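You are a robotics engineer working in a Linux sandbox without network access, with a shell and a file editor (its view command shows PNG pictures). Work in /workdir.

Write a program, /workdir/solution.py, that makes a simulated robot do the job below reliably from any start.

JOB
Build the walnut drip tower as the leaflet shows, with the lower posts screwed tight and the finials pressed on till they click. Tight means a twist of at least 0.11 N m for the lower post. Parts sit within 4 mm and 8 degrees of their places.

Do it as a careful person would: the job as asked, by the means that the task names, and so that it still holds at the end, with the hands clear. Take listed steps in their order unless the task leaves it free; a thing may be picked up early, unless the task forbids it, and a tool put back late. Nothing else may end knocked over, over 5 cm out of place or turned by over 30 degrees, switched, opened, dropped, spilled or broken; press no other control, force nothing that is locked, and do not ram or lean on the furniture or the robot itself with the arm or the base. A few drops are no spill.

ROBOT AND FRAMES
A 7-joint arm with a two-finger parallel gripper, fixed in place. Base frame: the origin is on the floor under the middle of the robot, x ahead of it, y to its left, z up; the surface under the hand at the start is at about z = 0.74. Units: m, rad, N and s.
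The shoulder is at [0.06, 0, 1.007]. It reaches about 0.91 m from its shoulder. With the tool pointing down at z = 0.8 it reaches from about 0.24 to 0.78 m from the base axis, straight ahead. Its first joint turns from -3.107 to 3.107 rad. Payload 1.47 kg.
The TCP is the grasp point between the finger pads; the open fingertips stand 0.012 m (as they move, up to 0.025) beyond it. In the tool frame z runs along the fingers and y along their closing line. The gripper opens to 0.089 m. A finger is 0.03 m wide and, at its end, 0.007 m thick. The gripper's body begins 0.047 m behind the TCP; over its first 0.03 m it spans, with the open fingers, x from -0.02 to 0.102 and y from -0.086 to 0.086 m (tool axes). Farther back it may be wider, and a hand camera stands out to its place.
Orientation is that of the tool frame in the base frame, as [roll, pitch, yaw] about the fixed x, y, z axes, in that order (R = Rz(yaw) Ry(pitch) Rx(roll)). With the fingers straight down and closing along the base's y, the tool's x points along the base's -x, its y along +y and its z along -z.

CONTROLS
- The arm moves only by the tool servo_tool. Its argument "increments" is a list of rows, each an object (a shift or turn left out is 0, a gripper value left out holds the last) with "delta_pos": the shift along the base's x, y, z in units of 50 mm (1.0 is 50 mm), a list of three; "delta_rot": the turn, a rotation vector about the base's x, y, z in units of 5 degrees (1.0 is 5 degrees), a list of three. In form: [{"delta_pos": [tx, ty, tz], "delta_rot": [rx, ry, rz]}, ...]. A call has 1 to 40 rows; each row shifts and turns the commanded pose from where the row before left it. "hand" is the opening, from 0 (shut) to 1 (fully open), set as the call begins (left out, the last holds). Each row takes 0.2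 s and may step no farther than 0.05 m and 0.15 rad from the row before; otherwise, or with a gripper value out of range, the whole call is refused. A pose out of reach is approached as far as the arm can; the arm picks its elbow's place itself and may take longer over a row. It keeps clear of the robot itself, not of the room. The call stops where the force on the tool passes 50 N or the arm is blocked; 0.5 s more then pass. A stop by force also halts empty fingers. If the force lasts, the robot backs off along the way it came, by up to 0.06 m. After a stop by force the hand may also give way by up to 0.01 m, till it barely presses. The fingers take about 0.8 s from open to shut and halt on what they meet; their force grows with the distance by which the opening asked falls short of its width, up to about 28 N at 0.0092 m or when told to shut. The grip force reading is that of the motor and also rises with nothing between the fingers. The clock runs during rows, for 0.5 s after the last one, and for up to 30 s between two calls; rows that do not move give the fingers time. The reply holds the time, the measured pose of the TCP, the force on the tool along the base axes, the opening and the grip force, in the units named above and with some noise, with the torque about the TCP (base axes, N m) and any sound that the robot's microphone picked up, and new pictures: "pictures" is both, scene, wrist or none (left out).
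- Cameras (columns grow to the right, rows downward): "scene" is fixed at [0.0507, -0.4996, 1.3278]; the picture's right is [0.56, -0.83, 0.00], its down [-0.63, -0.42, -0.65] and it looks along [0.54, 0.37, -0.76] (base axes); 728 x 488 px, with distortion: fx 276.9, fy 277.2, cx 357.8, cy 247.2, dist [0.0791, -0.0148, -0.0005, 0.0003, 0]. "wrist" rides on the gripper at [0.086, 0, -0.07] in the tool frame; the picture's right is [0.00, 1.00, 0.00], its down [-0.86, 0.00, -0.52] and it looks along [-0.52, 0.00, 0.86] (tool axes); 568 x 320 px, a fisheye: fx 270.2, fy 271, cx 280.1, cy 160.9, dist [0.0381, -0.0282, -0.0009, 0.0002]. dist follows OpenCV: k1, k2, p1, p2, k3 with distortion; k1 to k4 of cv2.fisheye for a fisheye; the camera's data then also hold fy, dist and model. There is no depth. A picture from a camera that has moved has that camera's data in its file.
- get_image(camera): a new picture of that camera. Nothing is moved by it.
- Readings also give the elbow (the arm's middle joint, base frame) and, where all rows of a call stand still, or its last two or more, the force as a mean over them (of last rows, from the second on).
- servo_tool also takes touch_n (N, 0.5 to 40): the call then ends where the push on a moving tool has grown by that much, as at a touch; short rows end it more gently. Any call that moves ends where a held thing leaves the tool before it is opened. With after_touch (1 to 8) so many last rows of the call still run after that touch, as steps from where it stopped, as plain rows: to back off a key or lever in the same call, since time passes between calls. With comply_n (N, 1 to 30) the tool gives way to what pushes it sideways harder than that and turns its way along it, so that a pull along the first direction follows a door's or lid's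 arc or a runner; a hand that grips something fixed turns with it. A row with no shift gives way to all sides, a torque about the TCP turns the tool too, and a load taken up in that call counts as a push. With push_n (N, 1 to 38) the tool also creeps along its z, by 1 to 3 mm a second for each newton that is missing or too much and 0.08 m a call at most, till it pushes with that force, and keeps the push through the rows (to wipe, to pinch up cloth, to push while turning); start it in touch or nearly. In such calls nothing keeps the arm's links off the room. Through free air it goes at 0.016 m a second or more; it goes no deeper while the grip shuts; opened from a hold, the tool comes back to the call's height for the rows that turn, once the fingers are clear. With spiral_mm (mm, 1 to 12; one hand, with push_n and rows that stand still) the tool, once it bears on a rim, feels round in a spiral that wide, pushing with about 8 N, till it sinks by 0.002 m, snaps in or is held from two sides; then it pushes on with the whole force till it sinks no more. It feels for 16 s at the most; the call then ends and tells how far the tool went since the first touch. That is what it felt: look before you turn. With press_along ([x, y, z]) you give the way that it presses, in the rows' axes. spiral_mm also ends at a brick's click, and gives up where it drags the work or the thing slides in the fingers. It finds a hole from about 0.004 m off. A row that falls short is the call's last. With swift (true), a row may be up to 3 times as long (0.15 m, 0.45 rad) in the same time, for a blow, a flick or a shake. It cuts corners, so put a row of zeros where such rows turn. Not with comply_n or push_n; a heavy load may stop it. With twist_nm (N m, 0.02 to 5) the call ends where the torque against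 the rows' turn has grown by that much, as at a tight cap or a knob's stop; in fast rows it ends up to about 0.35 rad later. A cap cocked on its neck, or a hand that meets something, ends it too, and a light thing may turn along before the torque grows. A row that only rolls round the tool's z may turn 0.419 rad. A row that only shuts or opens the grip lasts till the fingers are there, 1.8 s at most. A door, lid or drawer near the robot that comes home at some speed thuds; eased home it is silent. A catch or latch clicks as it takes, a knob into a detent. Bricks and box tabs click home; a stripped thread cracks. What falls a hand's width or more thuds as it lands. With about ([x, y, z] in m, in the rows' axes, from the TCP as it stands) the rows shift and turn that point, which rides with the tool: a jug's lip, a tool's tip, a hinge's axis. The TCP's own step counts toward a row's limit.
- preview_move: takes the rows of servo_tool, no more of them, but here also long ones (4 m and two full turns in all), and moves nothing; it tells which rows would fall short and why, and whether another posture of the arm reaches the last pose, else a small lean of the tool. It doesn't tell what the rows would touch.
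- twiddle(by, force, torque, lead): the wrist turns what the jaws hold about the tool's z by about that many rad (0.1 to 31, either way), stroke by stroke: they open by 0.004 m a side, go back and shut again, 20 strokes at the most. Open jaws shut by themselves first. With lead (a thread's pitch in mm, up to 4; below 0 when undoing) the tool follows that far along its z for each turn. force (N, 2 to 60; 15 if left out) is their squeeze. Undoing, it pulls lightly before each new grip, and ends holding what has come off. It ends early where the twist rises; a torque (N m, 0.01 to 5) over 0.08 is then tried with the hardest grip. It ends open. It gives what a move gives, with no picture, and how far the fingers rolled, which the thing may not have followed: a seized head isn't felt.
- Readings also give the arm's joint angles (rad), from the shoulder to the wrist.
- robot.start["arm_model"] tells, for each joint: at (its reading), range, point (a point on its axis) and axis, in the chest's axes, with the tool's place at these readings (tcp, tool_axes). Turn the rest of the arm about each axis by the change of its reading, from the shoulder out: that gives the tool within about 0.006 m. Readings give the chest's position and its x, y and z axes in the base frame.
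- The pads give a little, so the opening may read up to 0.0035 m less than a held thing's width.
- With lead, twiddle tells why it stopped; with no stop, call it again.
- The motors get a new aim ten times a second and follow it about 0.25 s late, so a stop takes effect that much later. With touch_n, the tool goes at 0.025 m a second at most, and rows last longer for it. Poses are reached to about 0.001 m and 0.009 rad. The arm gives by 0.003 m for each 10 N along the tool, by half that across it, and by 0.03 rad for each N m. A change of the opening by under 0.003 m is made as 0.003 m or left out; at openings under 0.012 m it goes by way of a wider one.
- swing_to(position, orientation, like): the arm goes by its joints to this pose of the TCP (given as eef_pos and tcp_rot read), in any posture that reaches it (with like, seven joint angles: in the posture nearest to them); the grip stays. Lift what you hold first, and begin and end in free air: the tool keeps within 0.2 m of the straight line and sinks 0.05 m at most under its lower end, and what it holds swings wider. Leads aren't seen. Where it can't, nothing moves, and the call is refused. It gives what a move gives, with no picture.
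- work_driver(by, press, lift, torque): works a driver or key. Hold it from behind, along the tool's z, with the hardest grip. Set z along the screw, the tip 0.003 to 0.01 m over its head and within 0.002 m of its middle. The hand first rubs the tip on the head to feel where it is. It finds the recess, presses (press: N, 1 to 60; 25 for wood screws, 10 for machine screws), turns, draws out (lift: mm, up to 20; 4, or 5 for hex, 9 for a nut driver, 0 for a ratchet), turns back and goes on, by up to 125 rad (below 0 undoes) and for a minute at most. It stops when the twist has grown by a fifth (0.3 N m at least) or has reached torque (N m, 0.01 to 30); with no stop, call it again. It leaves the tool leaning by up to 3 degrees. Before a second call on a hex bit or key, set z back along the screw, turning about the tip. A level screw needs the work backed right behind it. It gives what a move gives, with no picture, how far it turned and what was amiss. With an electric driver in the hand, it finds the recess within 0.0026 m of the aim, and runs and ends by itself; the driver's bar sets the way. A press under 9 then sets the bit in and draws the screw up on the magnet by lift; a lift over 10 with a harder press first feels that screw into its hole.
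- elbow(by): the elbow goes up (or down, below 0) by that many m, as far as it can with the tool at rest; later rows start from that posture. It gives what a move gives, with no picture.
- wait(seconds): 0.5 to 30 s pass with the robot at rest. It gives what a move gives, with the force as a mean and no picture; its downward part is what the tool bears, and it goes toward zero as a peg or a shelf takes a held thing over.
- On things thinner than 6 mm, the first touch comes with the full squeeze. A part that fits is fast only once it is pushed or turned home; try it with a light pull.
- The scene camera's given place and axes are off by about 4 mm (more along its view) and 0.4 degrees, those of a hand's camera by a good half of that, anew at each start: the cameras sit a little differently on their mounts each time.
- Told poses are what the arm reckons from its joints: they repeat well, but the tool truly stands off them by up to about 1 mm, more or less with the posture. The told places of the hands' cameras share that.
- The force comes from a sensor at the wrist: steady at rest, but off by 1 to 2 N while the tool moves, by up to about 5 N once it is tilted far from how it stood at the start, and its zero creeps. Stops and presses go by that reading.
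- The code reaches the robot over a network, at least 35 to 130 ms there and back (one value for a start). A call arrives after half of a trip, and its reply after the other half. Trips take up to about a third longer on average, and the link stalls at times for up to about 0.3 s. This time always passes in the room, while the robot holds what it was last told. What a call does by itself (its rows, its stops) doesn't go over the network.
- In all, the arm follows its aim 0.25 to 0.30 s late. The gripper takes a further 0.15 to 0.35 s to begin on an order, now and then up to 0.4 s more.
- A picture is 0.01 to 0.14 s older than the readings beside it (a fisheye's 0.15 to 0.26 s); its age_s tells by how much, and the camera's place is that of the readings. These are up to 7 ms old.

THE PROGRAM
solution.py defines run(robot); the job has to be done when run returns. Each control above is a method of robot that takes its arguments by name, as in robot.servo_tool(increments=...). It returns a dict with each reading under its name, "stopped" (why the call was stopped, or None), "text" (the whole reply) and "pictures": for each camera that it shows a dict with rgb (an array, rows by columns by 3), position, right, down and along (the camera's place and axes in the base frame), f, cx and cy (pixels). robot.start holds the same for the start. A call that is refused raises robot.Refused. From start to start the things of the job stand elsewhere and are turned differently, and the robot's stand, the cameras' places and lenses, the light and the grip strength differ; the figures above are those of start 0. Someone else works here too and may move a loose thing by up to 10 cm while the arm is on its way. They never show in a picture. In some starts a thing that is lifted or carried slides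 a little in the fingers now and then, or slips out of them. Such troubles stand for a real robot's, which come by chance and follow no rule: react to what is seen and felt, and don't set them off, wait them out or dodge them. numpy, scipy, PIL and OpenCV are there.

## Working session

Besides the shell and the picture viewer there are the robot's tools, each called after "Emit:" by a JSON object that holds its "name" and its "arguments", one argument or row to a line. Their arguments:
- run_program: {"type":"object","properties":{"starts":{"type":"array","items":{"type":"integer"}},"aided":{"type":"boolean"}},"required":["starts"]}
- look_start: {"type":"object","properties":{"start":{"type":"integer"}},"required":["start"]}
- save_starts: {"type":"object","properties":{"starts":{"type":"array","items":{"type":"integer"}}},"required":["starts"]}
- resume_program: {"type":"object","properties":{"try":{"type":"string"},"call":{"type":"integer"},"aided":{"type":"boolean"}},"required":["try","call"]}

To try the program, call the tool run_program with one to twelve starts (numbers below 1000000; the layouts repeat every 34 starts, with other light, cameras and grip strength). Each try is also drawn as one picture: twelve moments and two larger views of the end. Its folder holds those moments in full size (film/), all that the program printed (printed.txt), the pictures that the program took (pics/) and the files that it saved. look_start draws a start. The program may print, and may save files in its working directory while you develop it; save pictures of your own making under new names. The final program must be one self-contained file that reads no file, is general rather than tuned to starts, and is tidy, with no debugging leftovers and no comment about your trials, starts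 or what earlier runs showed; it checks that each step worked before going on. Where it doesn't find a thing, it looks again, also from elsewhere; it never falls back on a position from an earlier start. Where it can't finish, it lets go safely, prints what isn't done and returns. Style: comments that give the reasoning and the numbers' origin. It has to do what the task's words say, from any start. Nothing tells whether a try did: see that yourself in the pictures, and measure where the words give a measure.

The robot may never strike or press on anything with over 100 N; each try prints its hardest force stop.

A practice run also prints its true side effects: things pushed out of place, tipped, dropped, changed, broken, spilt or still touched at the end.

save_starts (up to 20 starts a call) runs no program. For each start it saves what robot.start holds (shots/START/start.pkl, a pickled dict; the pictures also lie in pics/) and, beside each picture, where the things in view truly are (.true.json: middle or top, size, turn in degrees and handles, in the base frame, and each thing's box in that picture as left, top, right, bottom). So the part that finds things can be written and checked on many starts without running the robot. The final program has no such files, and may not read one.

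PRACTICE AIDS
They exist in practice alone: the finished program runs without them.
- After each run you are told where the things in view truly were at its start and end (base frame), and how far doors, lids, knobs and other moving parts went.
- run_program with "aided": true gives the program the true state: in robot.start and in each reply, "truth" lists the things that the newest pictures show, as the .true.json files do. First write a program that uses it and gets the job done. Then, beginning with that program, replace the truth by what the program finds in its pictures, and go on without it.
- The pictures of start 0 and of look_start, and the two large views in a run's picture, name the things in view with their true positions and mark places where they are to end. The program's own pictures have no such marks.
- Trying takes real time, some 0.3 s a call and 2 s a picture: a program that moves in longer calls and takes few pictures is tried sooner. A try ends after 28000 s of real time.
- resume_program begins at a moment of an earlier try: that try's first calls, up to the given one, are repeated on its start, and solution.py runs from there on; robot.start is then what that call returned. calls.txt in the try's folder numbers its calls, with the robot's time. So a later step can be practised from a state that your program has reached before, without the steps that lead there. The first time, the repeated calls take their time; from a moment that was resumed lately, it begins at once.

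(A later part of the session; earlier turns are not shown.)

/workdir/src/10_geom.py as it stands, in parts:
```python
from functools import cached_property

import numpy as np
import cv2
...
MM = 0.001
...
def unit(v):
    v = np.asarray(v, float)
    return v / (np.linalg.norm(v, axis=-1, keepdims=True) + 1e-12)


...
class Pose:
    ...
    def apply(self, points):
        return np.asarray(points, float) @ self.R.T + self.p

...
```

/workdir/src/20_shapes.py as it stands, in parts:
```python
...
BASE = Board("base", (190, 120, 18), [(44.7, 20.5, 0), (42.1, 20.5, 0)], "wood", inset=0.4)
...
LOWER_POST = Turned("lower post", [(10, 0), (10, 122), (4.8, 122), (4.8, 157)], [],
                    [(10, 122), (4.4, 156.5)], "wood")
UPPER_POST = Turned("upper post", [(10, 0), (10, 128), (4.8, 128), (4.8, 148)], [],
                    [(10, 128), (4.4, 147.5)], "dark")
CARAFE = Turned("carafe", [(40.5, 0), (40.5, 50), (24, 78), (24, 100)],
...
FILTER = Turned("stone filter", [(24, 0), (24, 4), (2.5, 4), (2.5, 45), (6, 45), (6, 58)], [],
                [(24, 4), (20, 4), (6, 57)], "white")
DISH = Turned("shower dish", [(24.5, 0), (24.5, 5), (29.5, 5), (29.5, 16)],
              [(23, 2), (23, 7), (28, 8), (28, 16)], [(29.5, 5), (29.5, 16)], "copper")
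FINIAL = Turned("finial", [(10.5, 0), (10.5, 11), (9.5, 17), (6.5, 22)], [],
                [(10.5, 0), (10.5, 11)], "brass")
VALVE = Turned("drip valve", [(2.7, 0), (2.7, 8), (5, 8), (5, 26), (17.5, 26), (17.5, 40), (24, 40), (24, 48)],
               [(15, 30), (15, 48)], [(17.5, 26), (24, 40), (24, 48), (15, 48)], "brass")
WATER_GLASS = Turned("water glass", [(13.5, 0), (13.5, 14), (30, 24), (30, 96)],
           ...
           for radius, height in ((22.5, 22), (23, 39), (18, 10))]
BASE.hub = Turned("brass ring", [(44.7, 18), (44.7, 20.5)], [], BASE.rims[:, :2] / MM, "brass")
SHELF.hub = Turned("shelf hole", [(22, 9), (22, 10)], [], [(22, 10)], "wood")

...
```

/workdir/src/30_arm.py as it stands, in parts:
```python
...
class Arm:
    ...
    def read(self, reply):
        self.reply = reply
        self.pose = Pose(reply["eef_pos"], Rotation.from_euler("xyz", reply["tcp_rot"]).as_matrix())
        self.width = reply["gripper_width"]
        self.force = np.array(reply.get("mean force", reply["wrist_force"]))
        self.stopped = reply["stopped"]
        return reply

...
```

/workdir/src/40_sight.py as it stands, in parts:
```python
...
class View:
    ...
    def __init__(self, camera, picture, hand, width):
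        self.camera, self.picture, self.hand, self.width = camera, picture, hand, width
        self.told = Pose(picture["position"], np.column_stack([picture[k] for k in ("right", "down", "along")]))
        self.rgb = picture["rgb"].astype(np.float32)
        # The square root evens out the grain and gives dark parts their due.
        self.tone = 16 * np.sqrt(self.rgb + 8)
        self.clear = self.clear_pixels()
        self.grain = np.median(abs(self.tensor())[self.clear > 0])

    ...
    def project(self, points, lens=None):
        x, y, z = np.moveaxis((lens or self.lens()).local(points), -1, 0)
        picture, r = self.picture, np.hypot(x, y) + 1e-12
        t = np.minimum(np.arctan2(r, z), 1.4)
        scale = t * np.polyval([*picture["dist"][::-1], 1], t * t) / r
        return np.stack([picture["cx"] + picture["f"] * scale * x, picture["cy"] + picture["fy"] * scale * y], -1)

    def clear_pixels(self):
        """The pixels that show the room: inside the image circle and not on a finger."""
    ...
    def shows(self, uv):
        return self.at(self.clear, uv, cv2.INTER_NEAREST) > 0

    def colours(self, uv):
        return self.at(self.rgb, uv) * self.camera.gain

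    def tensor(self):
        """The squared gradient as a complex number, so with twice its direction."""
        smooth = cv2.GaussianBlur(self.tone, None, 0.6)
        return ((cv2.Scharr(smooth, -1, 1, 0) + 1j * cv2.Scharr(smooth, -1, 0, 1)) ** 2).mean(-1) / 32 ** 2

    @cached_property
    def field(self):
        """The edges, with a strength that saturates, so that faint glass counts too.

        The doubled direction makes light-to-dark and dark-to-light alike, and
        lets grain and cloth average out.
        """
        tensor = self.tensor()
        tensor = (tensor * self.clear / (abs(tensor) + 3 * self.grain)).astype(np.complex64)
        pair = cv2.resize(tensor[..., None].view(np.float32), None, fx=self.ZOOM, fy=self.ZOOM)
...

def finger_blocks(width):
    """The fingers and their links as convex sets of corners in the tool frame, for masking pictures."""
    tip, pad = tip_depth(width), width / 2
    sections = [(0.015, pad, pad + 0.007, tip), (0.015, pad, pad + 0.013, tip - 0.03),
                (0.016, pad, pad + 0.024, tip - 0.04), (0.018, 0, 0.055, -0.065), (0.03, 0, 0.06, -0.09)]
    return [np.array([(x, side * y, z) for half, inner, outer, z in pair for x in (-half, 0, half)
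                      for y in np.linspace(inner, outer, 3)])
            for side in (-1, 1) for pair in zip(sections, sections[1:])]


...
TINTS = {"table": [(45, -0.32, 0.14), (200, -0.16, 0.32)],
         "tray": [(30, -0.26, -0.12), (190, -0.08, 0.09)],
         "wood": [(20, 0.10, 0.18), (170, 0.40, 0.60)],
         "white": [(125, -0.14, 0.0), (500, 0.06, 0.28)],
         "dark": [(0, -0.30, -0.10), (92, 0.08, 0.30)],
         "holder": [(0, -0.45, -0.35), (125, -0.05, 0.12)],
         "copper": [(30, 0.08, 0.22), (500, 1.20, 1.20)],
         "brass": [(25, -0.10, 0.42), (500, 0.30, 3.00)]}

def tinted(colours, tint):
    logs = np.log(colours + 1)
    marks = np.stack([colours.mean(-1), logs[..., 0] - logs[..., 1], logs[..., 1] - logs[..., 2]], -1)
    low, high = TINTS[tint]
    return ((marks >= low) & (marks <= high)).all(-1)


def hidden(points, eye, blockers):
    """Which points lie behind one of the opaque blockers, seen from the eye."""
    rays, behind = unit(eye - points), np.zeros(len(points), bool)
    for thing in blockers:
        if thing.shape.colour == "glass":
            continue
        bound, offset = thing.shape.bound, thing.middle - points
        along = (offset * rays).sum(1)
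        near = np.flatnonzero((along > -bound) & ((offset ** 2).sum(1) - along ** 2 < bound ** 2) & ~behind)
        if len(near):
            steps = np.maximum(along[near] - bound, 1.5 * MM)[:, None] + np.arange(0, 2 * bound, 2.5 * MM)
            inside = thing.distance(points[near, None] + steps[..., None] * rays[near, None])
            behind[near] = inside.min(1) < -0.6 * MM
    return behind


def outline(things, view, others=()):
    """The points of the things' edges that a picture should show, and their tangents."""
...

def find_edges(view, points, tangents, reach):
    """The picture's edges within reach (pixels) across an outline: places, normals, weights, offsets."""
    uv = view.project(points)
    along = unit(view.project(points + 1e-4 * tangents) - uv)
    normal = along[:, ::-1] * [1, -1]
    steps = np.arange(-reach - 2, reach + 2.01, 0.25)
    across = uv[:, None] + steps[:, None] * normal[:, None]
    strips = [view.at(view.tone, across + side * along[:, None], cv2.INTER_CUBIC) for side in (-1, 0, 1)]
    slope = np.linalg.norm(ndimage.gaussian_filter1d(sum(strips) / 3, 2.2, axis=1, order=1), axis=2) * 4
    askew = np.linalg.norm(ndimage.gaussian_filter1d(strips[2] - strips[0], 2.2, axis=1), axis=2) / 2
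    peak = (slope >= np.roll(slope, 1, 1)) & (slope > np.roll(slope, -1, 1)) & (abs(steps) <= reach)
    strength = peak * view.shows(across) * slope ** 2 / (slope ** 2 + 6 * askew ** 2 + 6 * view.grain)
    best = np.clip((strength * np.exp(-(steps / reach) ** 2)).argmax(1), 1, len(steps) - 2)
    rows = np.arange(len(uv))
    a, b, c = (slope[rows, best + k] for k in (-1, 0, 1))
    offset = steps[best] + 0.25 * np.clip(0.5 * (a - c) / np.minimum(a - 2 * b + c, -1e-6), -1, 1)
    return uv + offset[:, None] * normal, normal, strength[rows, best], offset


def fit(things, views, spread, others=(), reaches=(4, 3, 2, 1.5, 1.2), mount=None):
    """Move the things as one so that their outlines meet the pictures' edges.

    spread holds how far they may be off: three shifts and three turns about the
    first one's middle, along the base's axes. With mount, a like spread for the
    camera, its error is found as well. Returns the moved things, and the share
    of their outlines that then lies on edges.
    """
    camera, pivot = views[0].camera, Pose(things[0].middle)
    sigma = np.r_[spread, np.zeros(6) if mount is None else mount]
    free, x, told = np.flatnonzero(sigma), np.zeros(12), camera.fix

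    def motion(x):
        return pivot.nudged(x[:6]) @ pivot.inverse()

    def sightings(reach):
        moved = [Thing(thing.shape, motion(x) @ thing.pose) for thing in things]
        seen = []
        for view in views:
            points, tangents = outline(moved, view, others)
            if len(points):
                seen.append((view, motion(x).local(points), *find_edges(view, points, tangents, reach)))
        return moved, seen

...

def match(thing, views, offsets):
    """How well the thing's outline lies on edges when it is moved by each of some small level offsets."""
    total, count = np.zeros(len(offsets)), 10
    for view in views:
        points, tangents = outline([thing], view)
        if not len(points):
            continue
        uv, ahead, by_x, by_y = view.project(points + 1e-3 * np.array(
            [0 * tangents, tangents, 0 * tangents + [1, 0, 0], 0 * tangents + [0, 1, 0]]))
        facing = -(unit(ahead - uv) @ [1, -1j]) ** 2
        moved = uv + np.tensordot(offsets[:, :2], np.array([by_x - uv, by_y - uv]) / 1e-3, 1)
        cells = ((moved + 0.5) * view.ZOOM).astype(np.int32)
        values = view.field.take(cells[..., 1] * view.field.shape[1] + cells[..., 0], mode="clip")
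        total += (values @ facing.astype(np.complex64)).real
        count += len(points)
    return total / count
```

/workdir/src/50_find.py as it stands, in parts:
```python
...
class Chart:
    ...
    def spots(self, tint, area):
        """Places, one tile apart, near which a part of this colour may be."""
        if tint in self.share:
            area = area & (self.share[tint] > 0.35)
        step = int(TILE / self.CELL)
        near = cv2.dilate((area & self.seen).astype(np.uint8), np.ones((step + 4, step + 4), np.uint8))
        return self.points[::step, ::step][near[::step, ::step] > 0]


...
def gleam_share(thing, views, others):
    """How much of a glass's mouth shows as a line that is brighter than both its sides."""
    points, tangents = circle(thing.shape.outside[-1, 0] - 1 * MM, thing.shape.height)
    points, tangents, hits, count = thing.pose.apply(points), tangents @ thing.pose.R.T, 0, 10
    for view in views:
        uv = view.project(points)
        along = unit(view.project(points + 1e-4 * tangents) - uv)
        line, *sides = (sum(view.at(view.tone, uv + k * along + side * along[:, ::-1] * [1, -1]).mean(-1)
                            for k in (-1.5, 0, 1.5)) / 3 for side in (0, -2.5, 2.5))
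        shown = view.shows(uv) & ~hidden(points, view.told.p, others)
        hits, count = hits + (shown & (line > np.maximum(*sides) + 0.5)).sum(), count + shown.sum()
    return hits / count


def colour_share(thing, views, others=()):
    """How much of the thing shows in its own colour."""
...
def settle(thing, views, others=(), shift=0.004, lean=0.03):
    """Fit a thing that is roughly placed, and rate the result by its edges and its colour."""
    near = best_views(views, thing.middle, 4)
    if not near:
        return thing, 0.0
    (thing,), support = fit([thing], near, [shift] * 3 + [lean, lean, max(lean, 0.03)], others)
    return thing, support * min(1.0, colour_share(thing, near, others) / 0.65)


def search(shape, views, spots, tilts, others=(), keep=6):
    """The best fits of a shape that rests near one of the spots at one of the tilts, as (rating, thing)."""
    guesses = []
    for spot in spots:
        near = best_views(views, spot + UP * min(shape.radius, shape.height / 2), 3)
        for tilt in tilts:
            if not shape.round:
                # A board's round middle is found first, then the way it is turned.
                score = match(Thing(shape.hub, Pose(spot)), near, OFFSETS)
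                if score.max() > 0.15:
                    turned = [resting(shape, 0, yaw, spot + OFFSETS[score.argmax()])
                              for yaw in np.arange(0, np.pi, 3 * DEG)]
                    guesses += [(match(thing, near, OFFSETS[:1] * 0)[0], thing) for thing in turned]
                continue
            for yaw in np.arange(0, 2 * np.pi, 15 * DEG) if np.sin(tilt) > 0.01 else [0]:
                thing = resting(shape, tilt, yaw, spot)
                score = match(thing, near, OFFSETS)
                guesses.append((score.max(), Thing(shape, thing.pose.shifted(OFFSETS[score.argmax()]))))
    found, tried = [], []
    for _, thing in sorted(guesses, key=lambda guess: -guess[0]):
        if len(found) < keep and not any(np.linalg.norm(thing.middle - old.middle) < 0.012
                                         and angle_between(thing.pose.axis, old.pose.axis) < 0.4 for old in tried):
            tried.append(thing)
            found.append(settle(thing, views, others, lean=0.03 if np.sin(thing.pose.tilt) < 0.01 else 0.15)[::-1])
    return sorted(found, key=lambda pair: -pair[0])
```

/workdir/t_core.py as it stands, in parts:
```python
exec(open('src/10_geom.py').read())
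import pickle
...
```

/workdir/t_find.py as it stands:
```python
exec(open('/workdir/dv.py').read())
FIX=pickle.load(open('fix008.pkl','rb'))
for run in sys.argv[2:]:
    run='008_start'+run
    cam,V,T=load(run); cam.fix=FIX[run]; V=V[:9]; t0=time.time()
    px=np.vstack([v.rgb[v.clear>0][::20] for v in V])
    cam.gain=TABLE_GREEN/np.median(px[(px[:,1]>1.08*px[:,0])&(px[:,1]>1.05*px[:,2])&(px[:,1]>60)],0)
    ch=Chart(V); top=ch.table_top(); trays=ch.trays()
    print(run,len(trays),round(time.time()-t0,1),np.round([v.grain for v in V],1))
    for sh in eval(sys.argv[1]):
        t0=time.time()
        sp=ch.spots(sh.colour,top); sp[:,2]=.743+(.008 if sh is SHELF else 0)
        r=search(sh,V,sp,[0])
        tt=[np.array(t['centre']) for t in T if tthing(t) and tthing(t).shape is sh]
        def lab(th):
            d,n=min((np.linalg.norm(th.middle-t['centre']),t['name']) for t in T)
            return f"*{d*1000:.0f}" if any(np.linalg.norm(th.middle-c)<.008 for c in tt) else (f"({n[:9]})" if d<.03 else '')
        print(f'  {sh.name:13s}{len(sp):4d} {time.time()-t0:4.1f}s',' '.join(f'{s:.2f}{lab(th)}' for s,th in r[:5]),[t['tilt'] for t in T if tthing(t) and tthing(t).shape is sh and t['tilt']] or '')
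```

View /workdir/v/a.png

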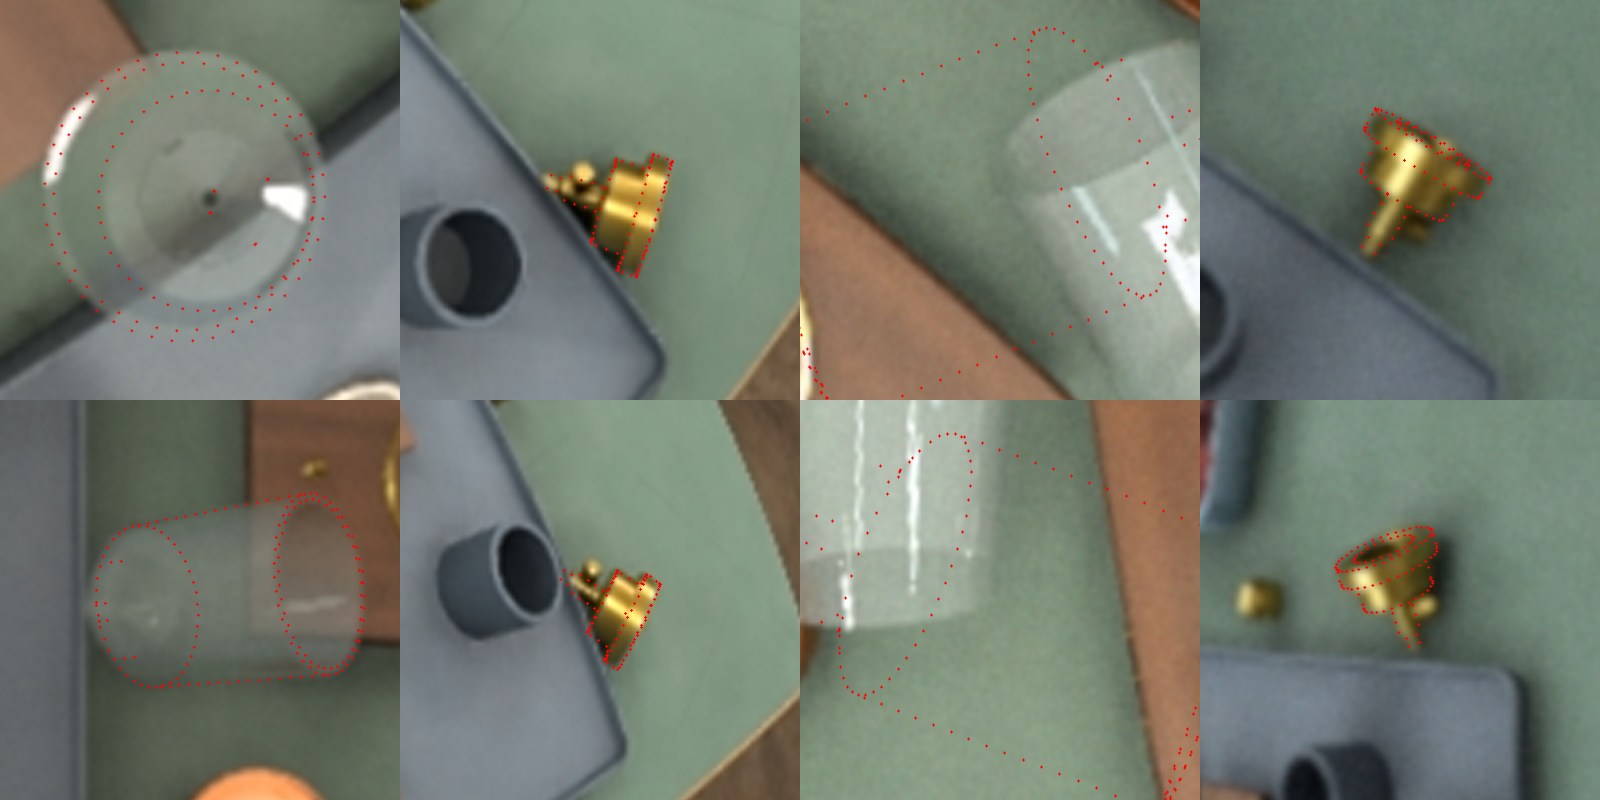

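```bash
cd /workdir && python3 - <<'E'
s=open('src/40_sight.py').read()
a=s.index('    @cached_property\n    def field'); b=s.index('def finger_blocks')
s=s[:a]+'''    def field(self, tint):
        """For finding a part of this colour: the edges, and where the colour shows.

        An edge's strength saturates, so that weak ones count too; glass makes
        none but weak ones. The doubled direction makes light-to-dark and
        dark-to-light alike, and lets grain and cloth average out.
        """
        if tint not in self.fields:
            edges = self.tensor()
            square = abs(edges)
            edges *= self.clear / (square + 3 * self.grain)
            if tint == "glass":
                edges *= faintness(np.sqrt(ndimage.maximum_filter(square, 3)))
            mask = self.clear * tinted(self.rgb * self.camera.gain, tint)
            self.fields[tint] = (ndimage.zoom(edges.astype(np.complex64), self.ZOOM, order=1, mode="nearest", grid_mode=True),
                                 np.kron(mask, np.ones((self.ZOOM,) * 2, np.uint8)))
        return self.fields[tint]


def faintness(slope):
    """1 for an edge that glass could make, falling to 0 for stronger ones."""
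    return 1 / (1 + (slope / 13) ** 4)


'''+s[b:]
s=s.replace("        self.clear = self.clear_pixels()\n","        self.clear, self.fields = self.clear_pixels(), {}\n")
s=s.replace('''         "copper"''','''         "glass": [(60, -0.22, 0.06), (500, 0.0, 0.20)],
         "copper"''')
a=s.index('def match(')
s=s[:a]+'''def match(thing, views, offsets):
    """How well a thing's outline and colour fit the pictures, for each of some small level offsets."""
    def look_up(image, points):
        uv, by_x, by_y = view.project(points + 1e-3 * np.eye(3, k=-1)[:, None])
        moved = uv + np.tensordot(offsets[:, :2], np.array([by_x - uv, by_y - uv]) / 1e-3, 1)
        cells = ((moved + 0.5) * view.ZOOM).astype(np.int32)
        return image.take(cells[..., 1] * image.shape[1] + cells[..., 0], mode="clip")

    edge_sum, colour_sum, count = np.zeros(len(offsets)), 0, 10
    for view in views:
        points, tangents = outline([thing], view)
        if len(points):
            edges, mask = view.field(thing.shape.colour)
            facing = -(unit(view.project(points + 1e-4 * tangents) - view.project(points)) @ [1, -1j]) ** 2
            edge_sum += (look_up(edges, points) @ facing.astype(np.complex64)).real
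            colour_sum += look_up(mask, thing.pose.apply(thing.shape.core[:50])).mean(1) * len(points)
            count += len(points)
    return edge_sum / count * (0.3 + 0.7 * (colour_sum / count) ** 2)
'''
s=s.replace("def find_edges(view, points, tangents, reach):","def find_edges(view, points, tangents, reach, glass):")
s=s.replace("(slope ** 2 + 6 * askew ** 2 + 6 * view.grain)\n","(slope ** 2 + 4 * askew ** 2 + 4 * view.grain)\n    if glass:\n        strength *= 0.3 + 0.7 * faintness(slope)\n")
s=s.replace("*find_edges(view, points, tangents, reach)","*find_edges(view, points, tangents, reach, glass)")
s=s.replace("    sigma = np.r_[spread,","    glass = things[0].shape.colour == \"glass\"\n    sigma = np.r_[spread,")
open('src/40_sight.py','w').write(s)
s=open('src/10_geom.py').read().replace("from functools import cached_property\n\n",""); open('src/10_geom.py','w').write(s)
s=open('src/50_find.py').read()
s=s.replace('''    if thing.shape.colour == "glass":
        return gleam_share(thing, views, others)
''','')
s=s.replace('''    return thing, support * min(1.0, colour_share(thing, near, others) / 0.65)''','''    share = colour_share(thing, near, others)
    if thing.shape.colour == "glass":
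        share = max(share, min(1.0, 1.5 * gleam_share(thing, near, others)))
    return thing, support * share ** 2''')
s=s.replace('''        if tint in self.share:
            area''','''        if tint != "glass":
            area''')
s=s.replace("if score.max() > 0.15:","if score.max() > 0.08:")
open('src/50_find.py','w').write(s)
E
export OMP_NUM_THREADS=1 OPENBLAS_NUM_THREADS=1; python3 t_lie.py "[(18,BREW_GLASS),(0,VALVE)]" v/c.png  > /tmp/a & python3 t_lie.py "[(19,BREW_GLASS),(14,VALVE),(11,VALVE)]" v/d.png  >/tmp/b; wait; cat /tmp/a /tmp/b
S="[SHELF,RING,LID,DISH,COVER,FILTER,LOWER_POST,UPPER_POST,FINIAL,CARAFE,WATER_GLASS,BREW_GLASS]"; python3 t_find.py "$S" 14 > /tmp/a & python3 t_find.py "$S" 6 >/tmp/b; wait; cat /tmp/a /tmp/b | cut -c1-100
```

```text
008_start18 brew glass 292 105 [0.404, 0.274, 0.776] 46 -143.0
    0.26 [0.402 0.273 0.779] 46 -45 [0.3  0.93]
    0.2 [0.284 0.516 0.774] 91 -59 [0.14 0.94]
    0.19 [0.285 0.497 0.776] 46 -56 [0.14 0.97]
    0.17 [0.297 0.498 0.775] 44 -106 [0.11 0.95]
008_start0 drip valve 34 13 [0.337, -0.6, 0.754] 61 111.0
    0.31 [ 0.335 -0.6    0.756] 58 -157 [0.2  0.92]
    0.17 [ 0.325 -0.592  0.76 ] 77 -32 [0.12 0.84]
    0.17 [ 0.337 -0.597  0.762] 81 -150 [0.17 0.79]
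    0.17 [ 0.319 -0.6    0.752] 61 -8 [0.17 0.79]
008_start19 brew glass 324 108 [0.452, -0.194, 0.768] 90 164.0
    0.2 [ 0.451 -0.193  0.769] 90 -104 [0.14 0.94]
    0.19 [0.521 0.11  0.769] 94 -106 [0.11 0.96]
    0.18 [0.513 0.113 0.77 ] 91 -75 [0.1  0.94]
    0.18 [0.527 0.11  0.792] 179 -168 [0.13 0.92]
008_start14 drip valve 39 17 [0.74, -0.126, 0.754] 61 5.0
    0.31 [ 0.739 -0.125  0.755] 63 -40 [0.36 0.98]
    0.19 [ 0.731 -0.141  0.763] 88 63 [0.15 0.86]
    0.17 [ 0.746 -0.13   0.765] 179 108 [0.23 0.84]
    0.16 [ 0.754 -0.131  0.764] 85 -154 [0.15 0.86]
008_start11 drip valve 58 21 [0.728, -0.154, 0.764] 180 -118.0
    0.55 [ 0.727 -0.155  0.765] 180 14 [0.55 0.91]
    0.22 [ 0.732 -0.148  0.752] 64 -130 [0.21 0.86]
    0.21 [ 0.726 -0.146  0.754] 61 -104 [0.21 0.87]
    0.2 [ 0.741 -0.157  0.75 ] 57 167 [0.29 0.77]
008_start14 2 1.1 [1.4 1.6 1.8 1.4 1.5 1.5 1.8 1.7 1.8]
  shelf          70  0.5s  
  seat ring      74  0.9s 0.58*2 0.56*2 0.14(stone fil) 0.01(shower di) 0.00 [3]
  lid            70  0.6s 0.52*2 0.23 0.20 0.19 0.18 
  shower dish    82  0.9s 0.43(tower lid) 0.31*2 0.27 0.24 0.23 
  carafe cover  233  1.5s 0.66*2 0.26(carafe co) 0.24 0.23 0.10(white sea) 
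  stone filter   74  0.6s 0.20*2 0.04(white sea) 0.04(white sea) 0.03(white sea) 0.02(shower di) 
  lower post     70  0.5s 0.20 0.19*4 0.10(lower pos) 0.05 0.04 
  upper post    233  1.2s 0.41*3 0.41*1 0.16(upper pos) 0.13 0.10(upper pos) 
  finial         39  0.7s 0.46 0.38 0.21(drip valv) 0.20(drip valv) 0.00 
  carafe        298  2.0s 0.29*1 0.10(drip cara) 0.06(brew glas) 0.00 0.00 
  water glass   298  1.5s 0.19(drip cara) 0.16*3 0.16(brew glas) 0.05 0.05 
  brew glass    298  1.5s 0.30*1 0.19(water gla) 0.18(drip cara) 0.13(brew glas) 0.05 
008_start6 2 1.1 [2.8 2.8 3.  2.6 2.7 2.7 3.2 3.3 3.3]
  shelf          91  0.6s  
  seat ring      86  0.9s 0.55*1 0.54*1 0.24 0.17 0.13 
  lid            91  0.6s 0.57*2 0.25 0.23 0.23 0.22 
  shower dish   110  1.1s 0.63*1 0.50(tower lid) 0.32 0.28 0.27 
  carafe cover  260  1.7s 0.70*1 0.26(carafe co) 0.23 0.22 0.16(white sea) 
  stone filter   86  0.6s 0.27*2 0.24 0.16 0.04(white sea) 0.04(white sea) 
  lower post     91  0.6s 0.28 0.26*2 0.18 0.12(lower pos) 0.09 
  upper post    260  1.3s 0.58*1 0.56*2 0.18 0.15 0.15 
  finial         48  0.7s 0.50 0.37 0.04 0.03 0.01 
  carafe        358  2.2s 0.24*3 0.13(drip cara) 0.06(water gla) 0.01 0.00 
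  water glass   358  1.7s 0.18(drip cara) 0.18*4 0.12(brew glas) 0.08 0.07(brew glas) 
  brew glass    358  1.8s 0.35*1 0.21(water gla) 0.17(drip cara) 0.10 0.02 /workdir/src/40_sight.py:243: RuntimeWarning: Mean of empty slice.
  colour_sum += look_up(mask, thing.pose.apply(thing.shape.core[:50])).mean(1) * len(points)
numpy/_core/_methods.py:136: RuntimeWarning: invalid value encountered in divide
  ret = um.true_divide(
/workdir/src/40_sight.py:243: RuntimeWarning: Mean of empty slice.
  colour_sum += look_up(mask, thing.pose.apply(thing.shape.core[:50])).mean(1) * len(points)
numpy/_core/_methods.py:136: RuntimeWarning: invalid value encountered in divide
  ret = um.true_divide(
```

```bash
cd /workdir && python3 - <<'E'
s=open('src/20_shapes.py').read()
s=s.replace('''[(44.7, 18), (44.7, 20.5)], [], BASE.rims[:, :2] / MM, "brass")''','''[(42, 17), (42, 20.5)], [], BASE.rims[:, :2] / MM, "wood")''')
s=s.replace('''[(22, 9), (22, 10)], [], [(22, 10)], "wood")''','''[(29, 6.5), (29, 10)], [(22, 6.5), (22, 10)], [(22, 10)], "wood")''')
s=s.replace('''[(10, 122), (4.4, 156.5)], "wood")''','''[(10, 122), (4.4, 156.5)], "wood brass")''')
s=s.replace('''[(10, 128), (4.4, 147.5)], "dark")''','''[(10, 128), (4.4, 147.5)], "dark brass")''')
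s=s.replace('''(6, 57)], "white")''','''(6, 57)], "white stone")''')
s=s.replace('''[(29.5, 5), (29.5, 16)], "copper")''','''[(29.5, 5), (29.5, 16)], "copper glint")''')
s=s.replace('''(24, 48), (15, 48)], "brass")''','''(24, 48), (15, 48)], "brass glint")''')
s=s.replace('''[(10.5, 0), (10.5, 11)], "brass")''','''[(10.5, 0), (10.5, 11)], "brass glint")''')
open('src/20_shapes.py','w').write(s)
s=open('src/40_sight.py').read()
s=s.replace('''         "copper"''','''         "stone": [(60, -0.10, 0.08), (500, 0.08, 0.34)],
         "glint": [(215, -0.25, 0.10), (500, 0.30, 1.00)],
         "copper"''')
s=s.replace('''def tinted(colours, tint):
''','''def tinted(colours, tint):
    """Which colours have the tint, or one of several that it names."""
''')
s=s.replace('''    low, high = TINTS[tint]
    return ((marks >= low) & (marks <= high)).all(-1)''','''    return np.any([((marks >= TINTS[name][0]) & (marks <= TINTS[name][1])).all(-1) for name in tint.split()], 0)''')
open('src/40_sight.py','w').write(s)
s=open('src/50_find.py').read()
s=s.replace("area = area & (self.share[tint] > 0.35)","area = area & (sum(self.share[name] for name in tint.split()) > 0.35)")
a=s.index("    share = colour_share(thing, near"); b=s.index("def search")
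s=s[:a]+'''    if thing.shape.colour == "glass" and thing.pose.tilt < 0.3:
        return thing, support * min(1.0, gleam_share(thing, near, others) / 0.55)
    return thing, support * min(1.0, colour_share(thing, near, others) / 0.9) ** 2


'''+s[b:]
s=s.replace("for side in (0, -2.5, 2.5))","for side in (0, -3, 3))")
open('src/50_find.py','w').write(s)
E
export OMP_NUM_THREADS=1 OPENBLAS_NUM_THREADS=1;S="[BASE,SHELF,RING,LID,DISH,COVER,FILTER,LOWER_POST,UPPER_POST,FINIAL,CARAFE,WATER_GLASS,BREW_GLASS]"; python3 t_find.py "$S" 14 > /tmp/a & python3 t_find.py "$S" 6 >/tmp/b; wait; cat /tmp/a /tmp/b | cut -c1-85
```

```text
008_start14 2 1.4 [1.4 1.6 1.8 1.4 1.5 1.5 1.8 1.7 1.8]
  base           70 15.8s 0.64*4 0.22(walnut to) 0.09(tower she) 0.09 0.08(tower she)
  shelf          70 11.3s 0.70*2 0.66*2 0.24(walnut to) 0.08 0.07 
  seat ring      74  1.0s 0.69*2 0.67*2 0.18(stone fil) 0.02(shower di) 0.00 [3]
  lid            70  0.6s 0.54*2 0.23 0.21 0.20 0.19 
  shower dish    87  1.1s 0.54*2 0.53(tower lid) 0.25 0.25 0.21 
  carafe cover  233  1.7s 0.66*2 0.27(carafe co) 0.27 0.26 0.13(white sea) 
  stone filter  165  1.6s 0.56*2 0.11(white sea) 0.11(white sea) 0.07 0.04(shower di)
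  lower post     88  1.2s 0.45*5 0.45 0.26(lower pos) 0.07 0.06 
  upper post    238  1.9s 0.45*1 0.45*3 0.17 0.15 0.13(upper pos) 
  finial         48  0.8s 0.48 0.40 0.25(drip valv) 0.22(drip valv) 0.00 
  carafe        298  2.2s 0.30*1 0.10(brew glas) 0.04 0.03(drip cara) 0.00 
  water glass   298  1.6s 0.16 0.15*3 0.08(brew glas) 0.05(drip cara) 0.03 
  brew glass    298  1.6s 0.27*1 0.24(water gla) 0.04(brew glas) 0.04(drip cara) 0.02
008_start6 2 1.3 [2.8 2.8 3.  2.6 2.7 2.7 3.2 3.3 3.3]
  base           91 15.0s 0.76*4 0.20(walnut to) 0.19(walnut to) 0.09(tower she) 0.07
  shelf          91 13.4s 0.83*1 0.80*1 0.26(walnut to) 0.08 0.07 
  seat ring      86  1.0s 0.68*1 0.67*1 0.24 0.21 0.16 
  lid            91  0.8s 0.60*2 0.26 0.26 0.24 0.24 
  shower dish   124  1.2s 0.68*1 0.57(tower lid) 0.34 0.31 0.28 
  carafe cover  260  1.8s 0.72*1 0.28 0.27 0.27(carafe co) 0.20(white sea) 
  stone filter  187  1.7s 0.65*2 0.24 0.21 0.19 0.11(white sea) 
  lower post    110  1.3s 0.56 0.52*2 0.29(lower pos) 0.23 0.12 
  upper post    269  1.9s 0.66*1 0.64*2 0.22 0.21 0.19 
  finial         68  0.9s 0.54 0.46 0.07 0.02(stone fil) 0.01 
  carafe        358  2.3s 0.28*3 0.11(water gla) 0.06(drip cara) 0.05 0.00 
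  water glass   358  1.8s 0.26*4 0.14(brew glas) 0.06(drip cara) 0.06(brew glas) 0.05
  brew glass    358  1.8s 0.35*1 0.17(water gla) 0.06(drip cara) 0.03 0.00 
```

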